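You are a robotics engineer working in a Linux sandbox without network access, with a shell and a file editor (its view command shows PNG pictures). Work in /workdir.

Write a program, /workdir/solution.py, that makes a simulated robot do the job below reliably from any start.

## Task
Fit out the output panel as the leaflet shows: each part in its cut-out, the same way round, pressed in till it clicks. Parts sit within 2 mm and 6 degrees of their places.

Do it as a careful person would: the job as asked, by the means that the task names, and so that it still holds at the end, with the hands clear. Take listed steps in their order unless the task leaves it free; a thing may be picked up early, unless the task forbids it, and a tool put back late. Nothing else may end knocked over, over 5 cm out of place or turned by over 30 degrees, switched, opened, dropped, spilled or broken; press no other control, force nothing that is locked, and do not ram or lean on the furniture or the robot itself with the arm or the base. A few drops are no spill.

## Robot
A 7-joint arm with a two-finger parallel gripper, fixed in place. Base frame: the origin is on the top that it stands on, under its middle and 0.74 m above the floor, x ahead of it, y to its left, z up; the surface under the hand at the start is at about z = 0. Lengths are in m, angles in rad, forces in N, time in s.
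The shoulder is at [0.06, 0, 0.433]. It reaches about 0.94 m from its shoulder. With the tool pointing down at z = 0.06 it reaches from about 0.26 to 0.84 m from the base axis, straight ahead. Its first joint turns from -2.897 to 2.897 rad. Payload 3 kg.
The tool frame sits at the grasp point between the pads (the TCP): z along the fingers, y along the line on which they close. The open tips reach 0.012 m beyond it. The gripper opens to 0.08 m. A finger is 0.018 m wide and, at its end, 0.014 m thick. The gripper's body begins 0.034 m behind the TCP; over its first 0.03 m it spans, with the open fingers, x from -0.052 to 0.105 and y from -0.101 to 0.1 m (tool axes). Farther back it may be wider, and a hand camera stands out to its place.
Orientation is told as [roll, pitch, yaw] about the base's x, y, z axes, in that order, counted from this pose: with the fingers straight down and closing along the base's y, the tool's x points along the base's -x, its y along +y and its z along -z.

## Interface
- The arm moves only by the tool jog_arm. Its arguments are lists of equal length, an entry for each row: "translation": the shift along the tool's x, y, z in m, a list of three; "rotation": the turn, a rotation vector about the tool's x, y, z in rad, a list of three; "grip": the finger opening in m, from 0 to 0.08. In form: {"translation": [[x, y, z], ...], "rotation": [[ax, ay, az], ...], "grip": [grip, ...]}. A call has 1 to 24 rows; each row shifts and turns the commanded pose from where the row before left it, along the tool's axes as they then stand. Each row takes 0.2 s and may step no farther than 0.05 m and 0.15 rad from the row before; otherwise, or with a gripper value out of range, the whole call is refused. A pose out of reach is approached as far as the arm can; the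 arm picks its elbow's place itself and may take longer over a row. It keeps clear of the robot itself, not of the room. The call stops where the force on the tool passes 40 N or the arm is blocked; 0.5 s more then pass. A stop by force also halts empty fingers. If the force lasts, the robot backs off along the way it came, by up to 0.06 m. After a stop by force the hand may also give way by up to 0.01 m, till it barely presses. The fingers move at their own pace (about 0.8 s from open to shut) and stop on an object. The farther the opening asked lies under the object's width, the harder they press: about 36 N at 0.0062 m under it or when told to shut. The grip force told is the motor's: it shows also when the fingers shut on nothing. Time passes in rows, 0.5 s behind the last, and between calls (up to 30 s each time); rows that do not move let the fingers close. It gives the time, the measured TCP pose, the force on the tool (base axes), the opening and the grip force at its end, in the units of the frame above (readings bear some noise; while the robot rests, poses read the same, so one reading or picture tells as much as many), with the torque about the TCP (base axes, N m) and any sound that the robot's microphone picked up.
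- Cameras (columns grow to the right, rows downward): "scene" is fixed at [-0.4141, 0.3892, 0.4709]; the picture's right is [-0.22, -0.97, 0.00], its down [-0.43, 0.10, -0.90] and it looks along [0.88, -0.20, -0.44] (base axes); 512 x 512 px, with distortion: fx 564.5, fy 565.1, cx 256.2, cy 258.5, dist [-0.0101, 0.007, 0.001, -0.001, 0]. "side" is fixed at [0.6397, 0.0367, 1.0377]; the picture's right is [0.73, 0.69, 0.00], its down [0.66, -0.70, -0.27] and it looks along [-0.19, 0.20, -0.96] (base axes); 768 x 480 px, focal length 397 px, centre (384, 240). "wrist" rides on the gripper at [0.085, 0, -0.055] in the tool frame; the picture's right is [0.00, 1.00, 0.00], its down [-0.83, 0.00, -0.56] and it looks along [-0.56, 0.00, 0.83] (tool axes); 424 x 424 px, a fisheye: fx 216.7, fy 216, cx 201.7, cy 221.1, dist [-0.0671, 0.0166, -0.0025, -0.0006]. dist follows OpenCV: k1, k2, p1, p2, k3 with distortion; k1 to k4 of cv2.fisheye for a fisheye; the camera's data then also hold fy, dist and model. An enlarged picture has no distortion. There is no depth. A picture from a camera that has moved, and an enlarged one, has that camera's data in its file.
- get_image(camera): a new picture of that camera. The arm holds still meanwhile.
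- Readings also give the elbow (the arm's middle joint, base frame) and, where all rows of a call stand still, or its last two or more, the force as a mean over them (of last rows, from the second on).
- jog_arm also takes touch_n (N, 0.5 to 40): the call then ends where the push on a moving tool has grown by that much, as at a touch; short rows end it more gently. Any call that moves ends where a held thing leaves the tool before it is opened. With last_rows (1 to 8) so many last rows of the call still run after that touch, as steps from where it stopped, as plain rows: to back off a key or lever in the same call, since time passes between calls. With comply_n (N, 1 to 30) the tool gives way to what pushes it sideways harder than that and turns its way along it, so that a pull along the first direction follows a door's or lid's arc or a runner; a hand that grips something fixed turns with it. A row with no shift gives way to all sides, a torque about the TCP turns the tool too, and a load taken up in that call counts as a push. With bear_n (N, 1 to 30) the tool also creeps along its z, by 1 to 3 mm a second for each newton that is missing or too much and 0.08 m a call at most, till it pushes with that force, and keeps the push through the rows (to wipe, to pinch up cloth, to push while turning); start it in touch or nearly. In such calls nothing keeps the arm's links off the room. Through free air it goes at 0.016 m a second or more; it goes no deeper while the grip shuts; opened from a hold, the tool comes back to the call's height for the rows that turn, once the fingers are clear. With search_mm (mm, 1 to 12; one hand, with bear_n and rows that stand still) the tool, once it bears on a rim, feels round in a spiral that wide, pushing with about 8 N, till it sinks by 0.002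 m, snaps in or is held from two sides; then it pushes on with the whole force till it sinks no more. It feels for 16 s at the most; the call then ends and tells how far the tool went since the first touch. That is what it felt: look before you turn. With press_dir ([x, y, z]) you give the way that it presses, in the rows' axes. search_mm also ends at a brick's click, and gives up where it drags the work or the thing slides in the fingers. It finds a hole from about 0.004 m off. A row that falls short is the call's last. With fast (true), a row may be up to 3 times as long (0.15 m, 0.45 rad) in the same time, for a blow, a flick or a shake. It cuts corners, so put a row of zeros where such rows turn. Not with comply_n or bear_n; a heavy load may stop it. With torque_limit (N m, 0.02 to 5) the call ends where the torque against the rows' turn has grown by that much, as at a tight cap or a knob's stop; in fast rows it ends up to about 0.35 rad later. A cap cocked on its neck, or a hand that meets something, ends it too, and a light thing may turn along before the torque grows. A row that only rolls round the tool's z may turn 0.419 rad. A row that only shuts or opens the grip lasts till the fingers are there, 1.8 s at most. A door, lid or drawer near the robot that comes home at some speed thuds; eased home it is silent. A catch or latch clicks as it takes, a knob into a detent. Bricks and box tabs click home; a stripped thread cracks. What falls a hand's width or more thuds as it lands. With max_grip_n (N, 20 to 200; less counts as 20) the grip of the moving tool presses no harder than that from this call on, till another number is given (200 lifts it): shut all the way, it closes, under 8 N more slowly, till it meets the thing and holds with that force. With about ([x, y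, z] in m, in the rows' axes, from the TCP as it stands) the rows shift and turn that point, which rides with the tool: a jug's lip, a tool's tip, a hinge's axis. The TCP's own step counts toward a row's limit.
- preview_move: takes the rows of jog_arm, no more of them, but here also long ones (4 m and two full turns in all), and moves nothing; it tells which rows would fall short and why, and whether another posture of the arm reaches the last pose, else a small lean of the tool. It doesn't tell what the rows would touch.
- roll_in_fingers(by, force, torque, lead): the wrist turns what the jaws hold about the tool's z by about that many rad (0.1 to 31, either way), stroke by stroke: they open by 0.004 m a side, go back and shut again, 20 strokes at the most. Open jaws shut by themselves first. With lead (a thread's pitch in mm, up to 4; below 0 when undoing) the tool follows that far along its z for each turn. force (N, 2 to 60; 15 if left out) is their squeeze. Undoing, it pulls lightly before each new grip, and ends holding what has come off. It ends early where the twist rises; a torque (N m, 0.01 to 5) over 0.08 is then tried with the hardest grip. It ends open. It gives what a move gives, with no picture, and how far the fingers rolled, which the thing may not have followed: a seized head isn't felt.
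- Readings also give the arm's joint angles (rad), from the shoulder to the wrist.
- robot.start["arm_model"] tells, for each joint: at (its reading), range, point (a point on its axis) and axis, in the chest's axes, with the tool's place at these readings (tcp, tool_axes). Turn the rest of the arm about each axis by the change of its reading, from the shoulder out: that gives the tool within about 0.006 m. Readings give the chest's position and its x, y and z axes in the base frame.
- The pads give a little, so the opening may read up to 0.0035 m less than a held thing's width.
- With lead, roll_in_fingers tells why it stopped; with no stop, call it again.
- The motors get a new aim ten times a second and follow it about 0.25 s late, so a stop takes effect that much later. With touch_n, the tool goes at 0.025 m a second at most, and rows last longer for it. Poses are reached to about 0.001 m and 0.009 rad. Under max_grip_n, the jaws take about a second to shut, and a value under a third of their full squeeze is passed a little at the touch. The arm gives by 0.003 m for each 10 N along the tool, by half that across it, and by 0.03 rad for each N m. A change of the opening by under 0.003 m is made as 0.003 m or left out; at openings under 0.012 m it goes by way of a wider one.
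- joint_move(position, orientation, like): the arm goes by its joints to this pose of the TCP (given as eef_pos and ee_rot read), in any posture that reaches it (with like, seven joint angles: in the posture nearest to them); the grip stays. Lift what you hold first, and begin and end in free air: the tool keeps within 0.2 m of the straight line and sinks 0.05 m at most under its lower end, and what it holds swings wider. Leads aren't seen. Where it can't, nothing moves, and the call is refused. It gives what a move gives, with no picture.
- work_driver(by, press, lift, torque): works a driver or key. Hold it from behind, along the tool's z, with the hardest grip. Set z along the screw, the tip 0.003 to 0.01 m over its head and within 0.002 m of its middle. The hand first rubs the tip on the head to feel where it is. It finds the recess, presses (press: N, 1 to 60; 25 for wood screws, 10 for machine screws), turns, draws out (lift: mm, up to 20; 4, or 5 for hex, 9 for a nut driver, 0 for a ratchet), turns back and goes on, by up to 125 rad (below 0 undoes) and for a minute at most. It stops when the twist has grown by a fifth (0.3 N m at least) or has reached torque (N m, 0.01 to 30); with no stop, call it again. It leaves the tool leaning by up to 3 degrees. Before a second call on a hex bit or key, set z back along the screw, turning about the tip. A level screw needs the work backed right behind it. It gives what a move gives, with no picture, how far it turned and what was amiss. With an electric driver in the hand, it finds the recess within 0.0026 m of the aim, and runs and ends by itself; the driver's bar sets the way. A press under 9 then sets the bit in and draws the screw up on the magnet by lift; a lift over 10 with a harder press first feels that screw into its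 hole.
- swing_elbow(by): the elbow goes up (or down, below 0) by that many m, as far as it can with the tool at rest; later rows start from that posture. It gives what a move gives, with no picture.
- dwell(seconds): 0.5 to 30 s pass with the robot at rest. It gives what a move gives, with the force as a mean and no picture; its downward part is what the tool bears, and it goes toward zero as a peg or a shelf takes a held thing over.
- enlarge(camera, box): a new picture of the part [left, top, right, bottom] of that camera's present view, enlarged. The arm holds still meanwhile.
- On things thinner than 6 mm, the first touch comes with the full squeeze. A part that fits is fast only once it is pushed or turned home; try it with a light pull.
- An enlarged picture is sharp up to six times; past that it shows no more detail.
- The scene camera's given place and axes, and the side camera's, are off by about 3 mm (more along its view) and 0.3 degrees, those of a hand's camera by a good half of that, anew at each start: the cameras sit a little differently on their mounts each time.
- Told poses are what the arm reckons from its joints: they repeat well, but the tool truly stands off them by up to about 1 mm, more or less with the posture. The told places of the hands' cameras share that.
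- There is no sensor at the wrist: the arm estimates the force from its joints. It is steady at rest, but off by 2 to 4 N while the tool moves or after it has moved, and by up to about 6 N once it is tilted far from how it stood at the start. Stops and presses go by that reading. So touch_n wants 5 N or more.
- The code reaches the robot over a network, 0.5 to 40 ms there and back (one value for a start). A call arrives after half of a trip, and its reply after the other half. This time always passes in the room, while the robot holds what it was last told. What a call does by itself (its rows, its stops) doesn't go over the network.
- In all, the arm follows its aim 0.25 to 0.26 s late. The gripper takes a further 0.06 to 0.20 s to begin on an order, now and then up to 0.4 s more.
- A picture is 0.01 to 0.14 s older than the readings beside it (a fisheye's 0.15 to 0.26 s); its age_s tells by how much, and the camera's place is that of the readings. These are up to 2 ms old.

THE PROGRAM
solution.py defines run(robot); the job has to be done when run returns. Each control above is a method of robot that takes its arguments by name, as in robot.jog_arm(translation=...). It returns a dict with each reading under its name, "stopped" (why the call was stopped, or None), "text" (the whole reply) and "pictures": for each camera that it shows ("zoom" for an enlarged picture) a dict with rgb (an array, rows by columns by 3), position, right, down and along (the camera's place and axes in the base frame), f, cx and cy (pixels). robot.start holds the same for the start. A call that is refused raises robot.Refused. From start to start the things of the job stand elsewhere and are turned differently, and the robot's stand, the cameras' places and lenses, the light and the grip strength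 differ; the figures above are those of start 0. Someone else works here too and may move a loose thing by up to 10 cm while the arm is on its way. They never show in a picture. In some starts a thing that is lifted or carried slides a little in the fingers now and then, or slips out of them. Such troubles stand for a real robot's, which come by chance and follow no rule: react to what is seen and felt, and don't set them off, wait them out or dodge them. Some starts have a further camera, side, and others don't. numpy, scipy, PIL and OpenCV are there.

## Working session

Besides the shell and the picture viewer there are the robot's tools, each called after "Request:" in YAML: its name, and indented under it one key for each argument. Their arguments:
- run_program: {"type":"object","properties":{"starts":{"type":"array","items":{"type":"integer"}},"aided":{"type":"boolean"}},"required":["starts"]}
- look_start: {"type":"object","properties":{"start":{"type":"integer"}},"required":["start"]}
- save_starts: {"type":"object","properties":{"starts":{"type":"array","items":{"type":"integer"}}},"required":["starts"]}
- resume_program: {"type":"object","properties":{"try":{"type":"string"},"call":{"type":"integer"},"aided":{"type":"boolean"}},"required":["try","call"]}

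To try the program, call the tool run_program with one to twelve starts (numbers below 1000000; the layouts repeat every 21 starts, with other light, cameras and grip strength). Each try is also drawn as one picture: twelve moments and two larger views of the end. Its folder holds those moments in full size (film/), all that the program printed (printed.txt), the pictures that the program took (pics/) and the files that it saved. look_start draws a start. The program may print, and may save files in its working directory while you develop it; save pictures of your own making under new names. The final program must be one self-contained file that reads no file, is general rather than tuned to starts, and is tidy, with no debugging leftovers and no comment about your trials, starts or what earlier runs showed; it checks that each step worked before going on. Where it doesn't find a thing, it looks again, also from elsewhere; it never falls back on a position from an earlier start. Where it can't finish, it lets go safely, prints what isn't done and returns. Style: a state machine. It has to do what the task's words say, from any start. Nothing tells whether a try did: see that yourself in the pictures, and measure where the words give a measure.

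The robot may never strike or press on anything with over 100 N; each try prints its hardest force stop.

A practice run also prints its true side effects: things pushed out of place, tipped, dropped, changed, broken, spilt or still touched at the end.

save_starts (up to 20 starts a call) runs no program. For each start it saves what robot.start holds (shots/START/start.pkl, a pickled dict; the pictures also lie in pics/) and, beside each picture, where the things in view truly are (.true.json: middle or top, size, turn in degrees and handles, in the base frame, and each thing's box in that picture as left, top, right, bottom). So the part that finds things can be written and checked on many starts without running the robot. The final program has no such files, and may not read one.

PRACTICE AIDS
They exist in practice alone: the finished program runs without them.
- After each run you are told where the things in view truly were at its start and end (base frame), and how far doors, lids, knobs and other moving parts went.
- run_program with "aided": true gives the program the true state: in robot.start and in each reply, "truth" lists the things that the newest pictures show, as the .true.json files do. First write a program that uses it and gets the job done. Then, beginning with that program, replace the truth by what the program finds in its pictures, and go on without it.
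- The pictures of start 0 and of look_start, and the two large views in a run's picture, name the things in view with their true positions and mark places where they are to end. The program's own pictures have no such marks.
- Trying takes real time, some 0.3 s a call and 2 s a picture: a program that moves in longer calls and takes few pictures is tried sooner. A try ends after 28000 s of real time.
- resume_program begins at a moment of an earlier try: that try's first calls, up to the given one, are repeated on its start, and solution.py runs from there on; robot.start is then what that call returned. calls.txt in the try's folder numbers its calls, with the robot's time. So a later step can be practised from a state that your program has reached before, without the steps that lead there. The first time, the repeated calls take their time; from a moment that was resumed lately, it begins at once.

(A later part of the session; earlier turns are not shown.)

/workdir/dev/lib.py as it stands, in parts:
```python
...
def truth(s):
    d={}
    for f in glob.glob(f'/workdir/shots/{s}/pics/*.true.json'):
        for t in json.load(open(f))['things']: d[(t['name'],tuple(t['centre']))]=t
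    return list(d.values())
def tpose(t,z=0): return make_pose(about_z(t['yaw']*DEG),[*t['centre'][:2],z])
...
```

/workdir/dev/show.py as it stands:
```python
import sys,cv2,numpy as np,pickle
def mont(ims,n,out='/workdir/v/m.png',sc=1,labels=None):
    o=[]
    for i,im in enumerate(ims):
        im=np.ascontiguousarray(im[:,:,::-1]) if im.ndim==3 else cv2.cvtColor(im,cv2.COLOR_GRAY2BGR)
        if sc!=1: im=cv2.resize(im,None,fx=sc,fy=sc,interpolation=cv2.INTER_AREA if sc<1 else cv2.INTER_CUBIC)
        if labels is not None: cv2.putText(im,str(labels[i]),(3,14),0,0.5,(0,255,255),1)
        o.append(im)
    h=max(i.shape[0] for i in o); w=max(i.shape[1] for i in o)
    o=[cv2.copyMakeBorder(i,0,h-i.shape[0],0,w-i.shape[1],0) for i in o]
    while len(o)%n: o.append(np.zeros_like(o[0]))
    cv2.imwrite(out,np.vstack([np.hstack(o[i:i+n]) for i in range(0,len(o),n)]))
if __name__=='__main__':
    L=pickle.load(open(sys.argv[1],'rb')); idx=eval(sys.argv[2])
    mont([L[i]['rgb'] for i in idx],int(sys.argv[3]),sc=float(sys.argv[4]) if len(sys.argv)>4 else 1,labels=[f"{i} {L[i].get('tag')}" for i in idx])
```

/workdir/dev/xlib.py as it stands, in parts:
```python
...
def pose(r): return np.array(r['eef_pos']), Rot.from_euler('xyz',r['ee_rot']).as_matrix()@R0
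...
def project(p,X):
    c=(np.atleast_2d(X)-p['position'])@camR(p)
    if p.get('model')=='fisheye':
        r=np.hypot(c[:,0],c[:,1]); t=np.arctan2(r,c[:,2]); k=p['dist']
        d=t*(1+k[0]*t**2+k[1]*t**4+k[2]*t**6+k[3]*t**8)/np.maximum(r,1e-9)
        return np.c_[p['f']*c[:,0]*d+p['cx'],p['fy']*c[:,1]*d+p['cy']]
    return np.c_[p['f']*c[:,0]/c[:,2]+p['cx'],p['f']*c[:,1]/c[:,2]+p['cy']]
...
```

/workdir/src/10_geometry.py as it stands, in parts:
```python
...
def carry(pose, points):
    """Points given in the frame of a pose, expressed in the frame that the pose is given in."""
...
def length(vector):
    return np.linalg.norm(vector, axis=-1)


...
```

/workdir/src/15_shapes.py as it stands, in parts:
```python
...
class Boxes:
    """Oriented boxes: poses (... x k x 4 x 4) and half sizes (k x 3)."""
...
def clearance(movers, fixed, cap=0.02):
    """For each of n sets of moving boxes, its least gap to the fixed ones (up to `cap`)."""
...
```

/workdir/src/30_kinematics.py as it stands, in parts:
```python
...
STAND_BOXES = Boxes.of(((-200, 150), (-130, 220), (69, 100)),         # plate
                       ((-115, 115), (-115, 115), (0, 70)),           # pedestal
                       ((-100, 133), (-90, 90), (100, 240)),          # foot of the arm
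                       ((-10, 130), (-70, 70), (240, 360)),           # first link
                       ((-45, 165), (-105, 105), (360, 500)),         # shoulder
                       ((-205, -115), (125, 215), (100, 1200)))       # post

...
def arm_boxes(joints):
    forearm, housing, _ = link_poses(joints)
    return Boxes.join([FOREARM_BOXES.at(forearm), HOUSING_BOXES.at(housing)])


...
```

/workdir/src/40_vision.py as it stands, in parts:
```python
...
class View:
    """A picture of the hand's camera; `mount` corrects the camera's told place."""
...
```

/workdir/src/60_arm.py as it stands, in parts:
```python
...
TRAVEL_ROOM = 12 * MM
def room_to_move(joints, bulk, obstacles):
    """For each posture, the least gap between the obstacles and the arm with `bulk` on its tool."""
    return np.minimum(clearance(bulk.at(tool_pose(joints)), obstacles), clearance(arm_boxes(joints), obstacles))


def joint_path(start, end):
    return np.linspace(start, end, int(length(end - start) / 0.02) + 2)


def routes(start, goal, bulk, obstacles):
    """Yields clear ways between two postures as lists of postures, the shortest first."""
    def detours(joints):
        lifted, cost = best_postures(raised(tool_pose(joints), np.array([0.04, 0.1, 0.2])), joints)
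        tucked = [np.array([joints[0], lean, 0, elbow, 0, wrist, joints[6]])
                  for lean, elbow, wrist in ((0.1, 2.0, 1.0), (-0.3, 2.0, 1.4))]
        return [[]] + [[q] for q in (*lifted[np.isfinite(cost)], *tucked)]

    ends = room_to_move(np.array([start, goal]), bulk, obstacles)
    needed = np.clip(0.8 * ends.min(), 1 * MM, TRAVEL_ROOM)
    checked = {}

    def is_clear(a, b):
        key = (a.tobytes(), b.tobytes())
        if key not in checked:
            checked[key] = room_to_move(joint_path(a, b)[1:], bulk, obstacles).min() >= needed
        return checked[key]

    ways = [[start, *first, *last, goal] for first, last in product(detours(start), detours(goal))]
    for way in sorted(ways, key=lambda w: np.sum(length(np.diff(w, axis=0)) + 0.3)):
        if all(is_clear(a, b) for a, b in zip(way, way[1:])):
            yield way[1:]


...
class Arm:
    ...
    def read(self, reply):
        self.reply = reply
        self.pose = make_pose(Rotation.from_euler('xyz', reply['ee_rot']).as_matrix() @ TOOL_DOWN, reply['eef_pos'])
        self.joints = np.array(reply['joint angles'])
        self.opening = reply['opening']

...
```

Request:
run_program:
  starts: [21,1,2,3,4,5,6,7,8,9]
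  aided: true

```text
start 21: the program ran to its end; ended at 153 s after 132 calls; force stops 0; side effects: none; picture: runs/010_start21/film.png
truly, at the start (base frame, m): mains outlet middle [0.049, 0.336, 0.023], turned 165.0 degrees; mains outlet middle [0.272, 0.14, 0.021], turned 101.0 degrees; volt meter middle [0.773, 0.179, 0.014], turned 67.0 degrees; charging module middle [0.639, 0.173, 0.024], turned -24.0 degrees; rocker switch middle [0.695, 0.345, 0.031], turned 0.0 degrees; reset breaker middle [0.623, 0.423, 0.017], turned 23.0 degrees; pilot lamp middle [0.732, 0.393, 0.022], turned 16.0 degrees; output panel middle [0.405, 0.29, 0.042], turned 0.0 degrees; output panel pallet middle [0.405, 0.29, 0.023], turned 0.0 degrees; panel leaflet middle [0.362, 0.572, 0.133], turned -2.0 degrees
truly, at the end (base frame, m): mains outlet middle [0.049, 0.336, 0.023], turned 165.0 degrees; mains outlet middle [0.272, 0.14, 0.021], turned 101.0 degrees; volt meter middle [0.773, 0.179, 0.014], turned 67.0 degrees; charging module middle [0.639, 0.173, 0.024], turned -24.0 degrees; rocker switch middle [0.695, 0.345, 0.031], turned 0.0 degrees; reset breaker middle [0.623, 0.423, 0.017], turned 23.0 degrees; pilot lamp middle [0.732, 0.393, 0.022], turned 16.0 degrees; output panel middle [0.405, 0.29, 0.042], turned 0.0 degrees; output panel pallet middle [0.405, 0.29, 0.023], turned 0.0 degrees; panel leaflet middle [0.362, 0.572, 0.133], turned -2.0 degrees
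pallet 0.6745656 0.8607808644942543
leaflet 0.6974750909562603
cal 0.9482782495467511 [ 0.38  -1.28   0.668] [0.405 0.29  0.   ]
7 [3, 3, 3, 3, 3, 3, 3] 130.42528915405273

start 1: the program ran to its end; ended at 157 s after 134 calls; force stops 0; side effects: none; picture: runs/010_start1/film.png
truly, at the start (base frame, m): mains outlet middle [0.25, 0.319, 0.025], turned 55.0 degrees; mains outlet middle [0.167, 0.274, 0.028], turned 178.0 degrees; volt meter middle [0.752, 0.072, 0.027], turned 106.0 degrees; charging module middle [0.637, 0.031, 0.01], turned 172.0 degrees; rocker switch middle [0.711, 0.334, 0.017], turned 97.0 degrees; reset breaker middle [0.834, 0.058, 0.017], turned -158.0 degrees; pilot lamp middle [0.788, 0.348, 0.008], turned 82.0 degrees; panel leaflet middle [0.515, 0.459, 0.133], turned 0.0 degrees; output panel middle [0.505, 0.19, 0.042], turned 0.0 degrees; output panel pallet middle [0.505, 0.19, 0.023], turned 0.0 degrees
truly, at the end (base frame, m): mains outlet middle [0.25, 0.319, 0.025], turned 55.0 degrees; mains outlet middle [0.167, 0.274, 0.028], turned 178.0 degrees; volt meter middle [0.752, 0.072, 0.027], turned 106.0 degrees; charging module middle [0.637, 0.031, 0.01], turned 172.0 degrees; rocker switch middle [0.711, 0.334, 0.017], turned 97.0 degrees; reset breaker middle [0.834, 0.058, 0.017], turned -158.0 degrees; pilot lamp middle [0.788, 0.348, 0.008], turned 82.0 degrees; panel leaflet middle [0.515, 0.459, 0.133], turned 0.0 degrees; output panel middle [0.505, 0.19, 0.042], turned 0.0 degrees; output panel pallet middle [0.505, 0.19, 0.023], turned 0.0 degrees
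pallet 0.69404316 0.8694363544247549
leaflet 0.7293836240162124
cal 0.9589747418644836 [-0.663 -0.456  2.386] [0.505 0.189 0.   ]
7 [3, 3, 3, 3, 3, 3, 3] 133.0176420211792

start 2: the program ran to its end; ended at 138 s after 112 calls; force stops 0; side effects: none; picture: runs/010_start2/film.png
truly, at the start (base frame, m): mains outlet middle [0.271, 0.097, 0.028], turned 138.0 degrees; mains outlet middle [0.247, -0.042, 0.028], turned -45.0 degrees; volt meter middle [0.654, -0.308, 0.027], turned -45.0 degrees; charging module middle [0.597, -0.53, 0.015], turned -20.0 degrees; rocker switch middle [0.766, -0.393, 0.014], turned -63.0 degrees; reset breaker middle [0.499, -0.348, 0.024], turned 131.0 degrees; pilot lamp middle [0.682, -0.473, 0.008], turned -85.0 degrees; output panel middle [0.456, -0.187, 0.042], turned -45.0 degrees
truly, at the end (base frame, m): mains outlet middle [0.271, 0.097, 0.028], turned 138.0 degrees; mains outlet middle [0.247, -0.042, 0.028], turned -45.0 degrees; volt meter middle [0.654, -0.308, 0.027], turned -45.0 degrees; charging module middle [0.597, -0.53, 0.015], turned -20.0 degrees; rocker switch middle [0.766, -0.393, 0.014], turned -63.0 degrees; reset breaker middle [0.499, -0.348, 0.024], turned 131.0 degrees; pilot lamp middle [0.682, -0.473, 0.008], turned -85.0 degrees; output panel middle [0.456, -0.187, 0.042], turned -45.0 degrees; output panel pallet middle [0.456, -0.187, 0.023], turned -45.0 degrees
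pallet 0.5796156 0.8388566871000737
leaflet 0.5274906082696784
cal 0.9400190492137037 [ 2.523 -1.432 -1.4  ] [ 0.457 -0.187 -0.   ]
7 [3, 3, 3, 3, 3, 3, 3] 117.89260601997375

start 3: the program ran to its end; ended at 152 s after 132 calls; force stops 0; side effects: none; picture: runs/010_start3/film.png
truly, at the start (base frame, m): mains outlet middle [0.2, 0.373, 0.023], turned -56.0 degrees; mains outlet middle [0.121, 0.277, 0.028], turned 179.0 degrees; volt meter middle [0.74, 0.109, 0.023], turned 98.0 degrees; charging module middle [0.818, 0.205, 0.015], turned 89.0 degrees; rocker switch middle [0.628, 0.128, 0.026], turned 66.0 degrees; reset breaker middle [0.681, 0.052, 0.01], turned -62.0 degrees; pilot lamp middle [0.804, 0.142, 0.015], turned -78.0 degrees; output panel middle [0.455, 0.24, 0.042], turned 0.0 degrees; output panel pallet middle [0.455, 0.24, 0.023], turned 0.0 degrees; panel leaflet middle [0.538, 0.495, 0.133], turned 4.0 degrees
truly, at the end (base frame, m): mains outlet middle [0.2, 0.373, 0.023], turned -56.0 degrees; mains outlet middle [0.121, 0.277, 0.028], turned 179.0 degrees; volt meter middle [0.74, 0.109, 0.023], turned 98.0 degrees; charging module middle [0.818, 0.205, 0.015], turned 89.0 degrees; rocker switch middle [0.628, 0.128, 0.026], turned 66.0 degrees; reset breaker middle [0.681, 0.052, 0.01], turned -62.0 degrees; pilot lamp middle [0.804, 0.142, 0.015], turned -78.0 degrees; output panel middle [0.455, 0.24, 0.042], turned 0.0 degrees; output panel pallet middle [0.455, 0.24, 0.023], turned 0.0 degrees; panel leaflet middle [0.538, 0.495, 0.133], turned 4.0 degrees
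pallet 0.66243327 0.8112715144857857
leaflet 0.5566081292573357
cal 0.8595306052154168 [-0.348 -2.652 -2.152] [0.455 0.24  0.   ]
7 [3, 3, 3, 3, 3, 3, 3] 133.96483063697815

start 4: the program ran to its end; ended at 164 s after 132 calls; force stops 0; side effects: none; picture: runs/010_start4/film.png
truly, at the start (base frame, m): mains outlet middle [0.296, -0.054, 0.028], turned -67.0 degrees; mains outlet middle [0.283, 0.064, 0.028], turned -45.0 degrees; volt meter middle [0.815, -0.278, 0.014], turned -115.0 degrees; charging module middle [0.736, -0.162, 0.024], turned -82.0 degrees; rocker switch middle [0.735, -0.247, 0.031], turned -45.0 degrees; reset breaker middle [0.582, -0.224, 0.024], turned -134.0 degrees; pilot lamp middle [0.585, -0.364, 0.008], turned -126.0 degrees; output panel middle [0.491, -0.081, 0.042], turned -45.0 degrees; output panel pallet middle [0.491, -0.081, 0.023], turned -45.0 degrees
truly, at the end (base frame, m): mains outlet middle [0.296, -0.054, 0.028], turned -67.0 degrees; mains outlet middle [0.283, 0.064, 0.028], turned -45.0 degrees; volt meter middle [0.815, -0.278, 0.014], turned -115.0 degrees; charging module middle [0.736, -0.162, 0.024], turned -82.0 degrees; rocker switch middle [0.735, -0.247, 0.031], turned -45.0 degrees; reset breaker middle [0.582, -0.224, 0.024], turned -134.0 degrees; pilot lamp middle [0.585, -0.364, 0.008], turned -126.0 degrees; output panel middle [0.491, -0.081, 0.042], turned -45.0 degrees; output panel pallet middle [0.491, -0.081, 0.023], turned -45.0 degrees; panel leaflet middle [0.734, 0.06, 0.133], turned -44.0 degrees
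pallet 0.6990644 0.7929360345755672
leaflet 0.7171398490588059
cal 0.8929588123557044 [-0.371 -0.142  0.017] [ 0.492 -0.082  0.   ]
7 [3, 3, 3, 3, 3, 3, 3] 139.83496594429016

start 5: the program ran to its end; ended at 2 s after 3 calls; force stops 0; side effects: none; picture: runs/010_start5/film.png
truly, at the start (base frame, m): mains outlet middle [0.196, 0.249, 0.021], turned -40.0 degrees; mains outlet middle [0.077, 0.308, 0.028], turned 156.0 degrees; volt meter middle [0.324, 0.561, 0.027], turned -41.0 degrees; charging module middle [0.298, 0.736, 0.024], turned 142.0 degrees; rocker switch middle [0.353, 0.7, 0.031], turned 45.0 degrees; reset breaker middle [0.419, 0.692, 0.024], turned -147.0 degrees; pilot lamp middle [0.383, 0.503, 0.022], turned 17.0 degrees; output panel middle [0.187, 0.456, 0.042], turned 45.0 degrees; panel leaflet middle [0.007, 0.651, 0.133], turned 49.0 degrees; output panel pallet middle [0.187, 0.456, 0.023], turned 45.0 degrees
truly, at the end (base frame, m): mains outlet middle [0.196, 0.249, 0.021], turned -40.0 degrees; mains outlet middle [0.077, 0.308, 0.028], turned 156.0 degrees; volt meter middle [0.324, 0.561, 0.027], turned -41.0 degrees; charging module middle [0.298, 0.736, 0.024], turned 142.0 degrees; rocker switch middle [0.353, 0.7, 0.031], turned 45.0 degrees; reset breaker middle [0.419, 0.692, 0.024], turned -147.0 degrees; pilot lamp middle [0.383, 0.503, 0.022], turned 17.0 degrees
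pallet 0.65069145 0.8171348716911914
leaflet 0.0
cal 0.0 [0. 0. 0.] [ 0.185  0.456 -0.   ]
7 [0, 0, 0, 0, 0, 0, 0] 4.755033731460571

start 6: the program ran to its end; ended at 151 s after 129 calls; force stops 0; side effects: none; picture: runs/010_start6/film.png
truly, at the start (base frame, m): mains outlet middle [0.139, 0.294, 0.028], turned -43.0 degrees; mains outlet middle [0.277, 0.151, 0.028], turned -59.0 degrees; volt meter middle [0.572, 0.078, 0.027], turned 129.0 degrees; charging module middle [0.82, 0.192, 0.017], turned -81.0 degrees; rocker switch middle [0.692, 0.304, 0.026], turned 0.0 degrees; reset breaker middle [0.858, 0.102, 0.01], turned 20.0 degrees; pilot lamp middle [0.79, 0.294, 0.022], turned 177.0 degrees; output panel middle [0.455, 0.19, 0.042], turned 0.0 degrees; output panel pallet middle [0.455, 0.19, 0.023], turned 0.0 degrees; panel leaflet middle [0.483, 0.473, 0.133], turned -1.0 degrees
truly, at the end (base frame, m): mains outlet middle [0.139, 0.294, 0.028], turned -43.0 degrees; mains outlet middle [0.277, 0.151, 0.028], turned -59.0 degrees; volt meter middle [0.572, 0.078, 0.027], turned 129.0 degrees; charging module middle [0.82, 0.192, 0.017], turned -81.0 degrees; rocker switch middle [0.692, 0.304, 0.026], turned 0.0 degrees; reset breaker middle [0.858, 0.102, 0.01], turned 20.0 degrees; pilot lamp middle [0.79, 0.294, 0.022], turned 177.0 degrees; panel leaflet middle [0.483, 0.473, 0.133], turned -1.0 degrees; output panel middle [0.455, 0.19, 0.042], turned 0.0 degrees; output panel pallet middle [0.455, 0.19, 0.023], turned 0.0 degrees
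pallet 0.7020576 0.8145822077178985
leaflet 0.6744786372881942
cal 0.9049710547859643 [ 0.939 -0.18   1.095] [ 0.455  0.19  -0.   ]
7 [3, 3, 3, 3, 3, 3, 3] 130.9599325656891

start 7: the program ran to its end; ended at 153 s after 130 calls; force stops 0; side effects: none; picture: runs/010_start7/film.png
truly, at the start (base frame, m): mains outlet middle [0.27, 0.158, 0.024], turned -153.0 degrees; mains outlet middle [0.286, 0.234, 0.028], turned 80.0 degrees; volt meter middle [0.655, 0.18, 0.027], turned 159.0 degrees; charging module middle [0.807, 0.231, 0.015], turned -91.0 degrees; rocker switch middle [0.785, 0.404, 0.026], turned -55.0 degrees; reset breaker middle [0.567, 0.206, 0.024], turned 80.0 degrees; pilot lamp middle [0.808, 0.163, 0.008], turned -88.0 degrees; output panel middle [0.455, 0.29, 0.042], turned 0.0 degrees; output panel pallet middle [0.455, 0.29, 0.023], turned 0.0 degrees
truly, at the end (base frame, m): mains outlet middle [0.27, 0.158, 0.024], turned -153.0 degrees; mains outlet middle [0.286, 0.234, 0.028], turned 80.0 degrees; volt meter middle [0.655, 0.18, 0.027], turned 159.0 degrees; charging module middle [0.807, 0.231, 0.015], turned -91.0 degrees; rocker switch middle [0.785, 0.404, 0.026], turned -55.0 degrees; reset breaker middle [0.567, 0.206, 0.024], turned 80.0 degrees; pilot lamp middle [0.808, 0.163, 0.008], turned -88.0 degrees; output panel middle [0.455, 0.29, 0.042], turned 0.0 degrees; output panel pallet middle [0.455, 0.29, 0.023], turned 0.0 degrees
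pallet 0.654647 0.730475945336167
leaflet 0.568862242834579
cal 0.8808717335765793 [ 1.88  -1.85  -1.818] [0.454 0.29  0.   ]
7 [3, 3, 3, 3, 3, 3, 3] 130.88152980804443

start 8: the program ran to its end; ended at 158 s after 132 calls; force stops 0; side effects: none; picture: runs/010_start8/film.png
truly, at the start (base frame, m): mains outlet middle [0.326, 0.121, 0.028], turned -158.0 degrees; mains outlet middle [0.348, -0.006, 0.021], turned 169.0 degrees; volt meter middle [0.75, 0.272, 0.022], turned -46.0 degrees; charging module middle [0.676, 0.098, 0.024], turned 85.0 degrees; rocker switch middle [0.863, 0.158, 0.017], turned 31.0 degrees; reset breaker middle [0.665, -0.046, 0.01], turned 102.0 degrees; pilot lamp middle [0.793, -0.03, 0.008], turned 52.0 degrees
truly, at the end (base frame, m): mains outlet middle [0.326, 0.121, 0.028], turned -158.0 degrees; mains outlet middle [0.348, -0.006, 0.021], turned 169.0 degrees; volt meter middle [0.75, 0.272, 0.022], turned -46.0 degrees; charging module middle [0.676, 0.098, 0.024], turned 85.0 degrees; rocker switch middle [0.863, 0.158, 0.017], turned 31.0 degrees; reset breaker middle [0.665, -0.046, 0.01], turned 102.0 degrees; pilot lamp middle [0.793, -0.03, 0.008], turned 52.0 degrees; output panel middle [0.505, 0.14, 0.042], turned 0.0 degrees; output panel pallet middle [0.505, 0.14, 0.023], turned 0.0 degrees
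pallet 0.6813035 0.7491429390650542
leaflet 0.5905495066013714
cal 0.9332410533361695 [ 0.167 -1.912 -1.113] [0.505 0.14  0.   ]
7 [3, 3, 3, 3, 3, 3, 3] 136.93617820739746

start 9: the program ran to its end; ended at 158 s after 134 calls; force stops 0; side effects: none; picture: runs/010_start9/film.png
truly, at the start (base frame, m): mains outlet middle [0.225, 0.304, 0.028], turned -25.0 degrees; mains outlet middle [0.294, 0.073, 0.028], turned 37.0 degrees; volt meter middle [0.778, 0.307, 0.027], turned 54.0 degrees; charging module middle [0.768, 0.073, 0.024], turned 137.0 degrees; rocker switch middle [0.608, 0.105, 0.026], turned 11.0 degrees; reset breaker middle [0.739, 0.243, 0.025], turned 81.0 degrees; pilot lamp middle [0.647, 0.05, 0.008], turned -134.0 degrees
truly, at the end (base frame, m): mains outlet middle [0.225, 0.304, 0.028], turned -25.0 degrees; mains outlet middle [0.294, 0.073, 0.028], turned 37.0 degrees; volt meter middle [0.778, 0.307, 0.027], turned 54.0 degrees; charging module middle [0.768, 0.073, 0.024], turned 137.0 degrees; rocker switch middle [0.608, 0.105, 0.026], turned 11.0 degrees; reset breaker middle [0.739, 0.243, 0.025], turned 81.0 degrees; pilot lamp middle [0.647, 0.05, 0.008], turned -134.0 degrees; output panel middle [0.505, 0.19, 0.042], turned 0.0 degrees; output panel pallet middle [0.505, 0.19, 0.023], turned 0.0 degrees; panel leaflet middle [0.486, 0.449, 0.133], turned 2.0 degrees
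pallet 0.6386175 0.6512357198416798
leaflet 0.5335815471257145
cal 0.8334041686732196 [1.753 0.209 0.832] [0.505 0.19  0.   ]
7 [3, 3, 3, 3, 3, 3, 3] 136.28429317474365
```

```bash
cd /workdir && cat > dev/t8.py <<'E'
from lib import *
for s in range(40):
    d=pickle.load(open(f'shots/{s}/start.pkl','rb')); q=np.array(d['joint angles'])[None]
    T=truth(s); pal=tpose([t for t in T if t['name'] in('output panel pallet','output panel')][0]) if any('output' in t['name'] for t in T) else None
    A=arm_boxes(q); c=[[clearance(Boxes(A.poses[:,i:i+1],A.halves[i:i+1]),Boxes(STAND_BOXES.poses[j:j+1],STAND_BOXES.halves[j:j+1]),0.1)[0] for j in range(6)] for i in range(5)]
    if np.min(c)<0.03: print(s,q,np.round(np.array(c)*1e3).tolist())
E
python3 dev/t8.py; python3 -c "
import sys; sys.path.insert(0,'dev')
from lib import *
mont([pickle.load(open(f'shots/{s}/start.pkl','rb'))['pictures'][c]['rgb'] for s,c in ((5,'scene'),(26,'scene'),(5,'wrist'))]+[pickle.load(open(f'shots/{s}/start.pkl','rb'))['pictures']['side']['rgb'][:,128:640] for s in (0,2,7,3) if 'side' in pickle.load(open(f'shots/{s}/start.pkl','rb'))['pictures']][:3],3)"
```

```text
5 [[ 0.845 -0.853  1.288  2.761  1.026  1.009  1.279]] [[100.0, 100.0, 100.0, 100.0, 100.0, -59.0], [100.0, 100.0, 100.0, 100.0, 69.0, -22.0], [100.0, 100.0, 100.0, 100.0, 67.0, 100.0], [100.0, 100.0, 100.0, 100.0, 100.0, 67.0], [100.0, 100.0, 100.0, 100.0, 72.0, -25.0]]
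```

View /workdir/v/m.png

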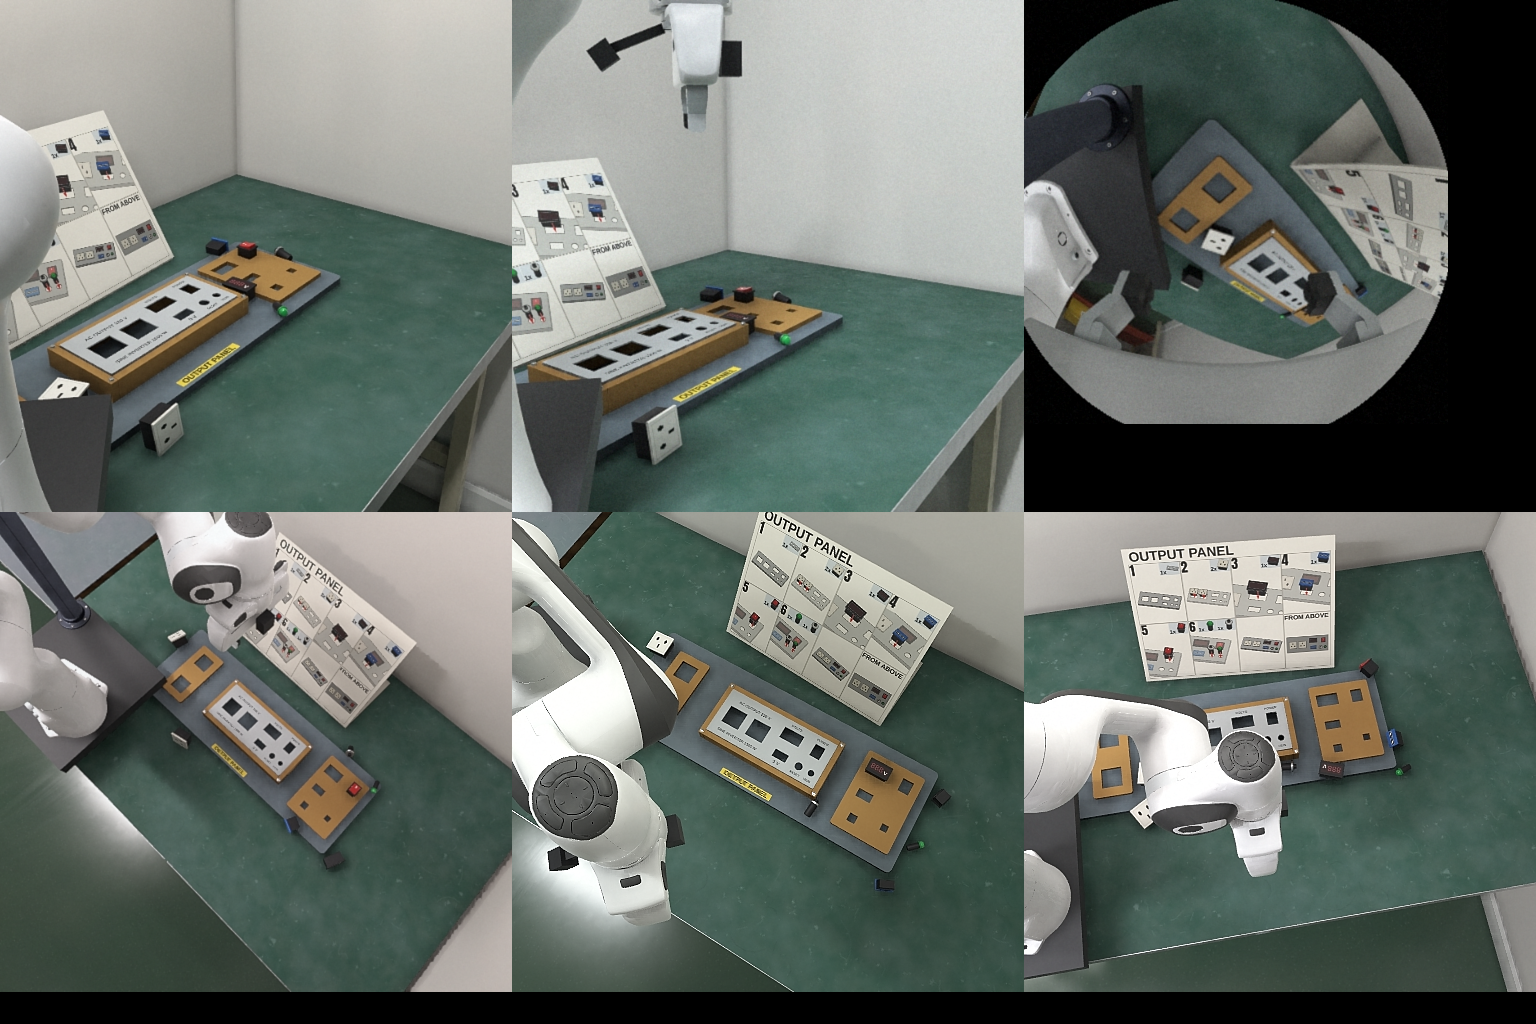

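```bash
cd /workdir && python3 - <<'E'
p='src/30_kinematics.py'; s=open(p).read()
s=s.replace("((-205, -115), (125, 215), (100, 1200)))       # post","((-205, -115), (125, 215), (100, 125)),        # foot of the post\n                       ((-186, -134), (144, 196), (125, 1200)))       # post")
open(p,'w').write(s)
p='src/60_arm.py'; s=open(p).read()
s=s.replace("""    ends = room_to_move(np.array([start, goal]), bulk, obstacles)
    needed = np.clip(0.8 * ends.min(), 1 * MM, TRAVEL_ROOM)
    checked = {}
""","""    ends = np.array([start, goal])
    end_room = room_to_move(ends, bulk, obstacles)
    checked = {}
""").replace("""            checked[key] = room_to_move(joint_path(a, b)[1:], bulk, obstacles).min() >= needed
""","""            path = joint_path(a, b)
            needed = (end_room - 2 * MM + 0.04 * length(path[:, None] - ends)).min(1)
            checked[key] = np.all(room_to_move(path, bulk, obstacles) >= np.minimum(needed, TRAVEL_ROOM))
""").replace('''the shortest first."""
    def detours''','''the shortest first.

    Near an end that is tight itself, a way may be as tight.
    """
    def detours''')
open(p,'w').write(s)
E
cat >> dev/lib.py <<'E'
def wire(im,v,B,col):
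    for P,h in zip(B.poses,B.halves):
        c=np.array([[i,j,k] for i in(-1,1) for j in (-1,1) for k in (-1,1)])*h
        for a in range(8):
            for b in (1,2,4):
                if not a&b:
                    p=carry(P,np.linspace(c[a],c[a|b],12)); p=p[(p-v.eye)@v.pose[:3,2]>0.01]
                    if len(p)>1: cv2.polylines(im,[np.clip(v.project(p)*16,-1e6,1e6).astype(np.int32)],False,col,1,cv2.LINE_AA,4)
    return im
E
python3 -c "
import sys; sys.path.insert(0,'dev')
from lib import *
ims=[]
for s,c in ((5,'wrist'),(0,'side'),(23,'wrist')):
    d=pickle.load(open(f'shots/{s}/start.pkl','rb')); v=View(d['pictures'][c],np.eye(4),0.08); im=wire((255*(v.rgb/255.)**.6).astype(np.uint8),v,Boxes(STAND_BOXES.poses[[0,5,6]],STAND_BOXES.halves[[0,5,6]]),(255,255,0)); ims.append(wire(im,v,arm_boxes(d['joint angles']),(255,0,0))[:,:500] if c=='side' else im)
d=pickle.load(open(f'shots/5/start.pkl','rb')); print(clearance(arm_boxes(np.array([d['joint angles']])),STAND_BOXES))
mont(ims,3,sc=1.3)"
```

```text
[-0.036]
```

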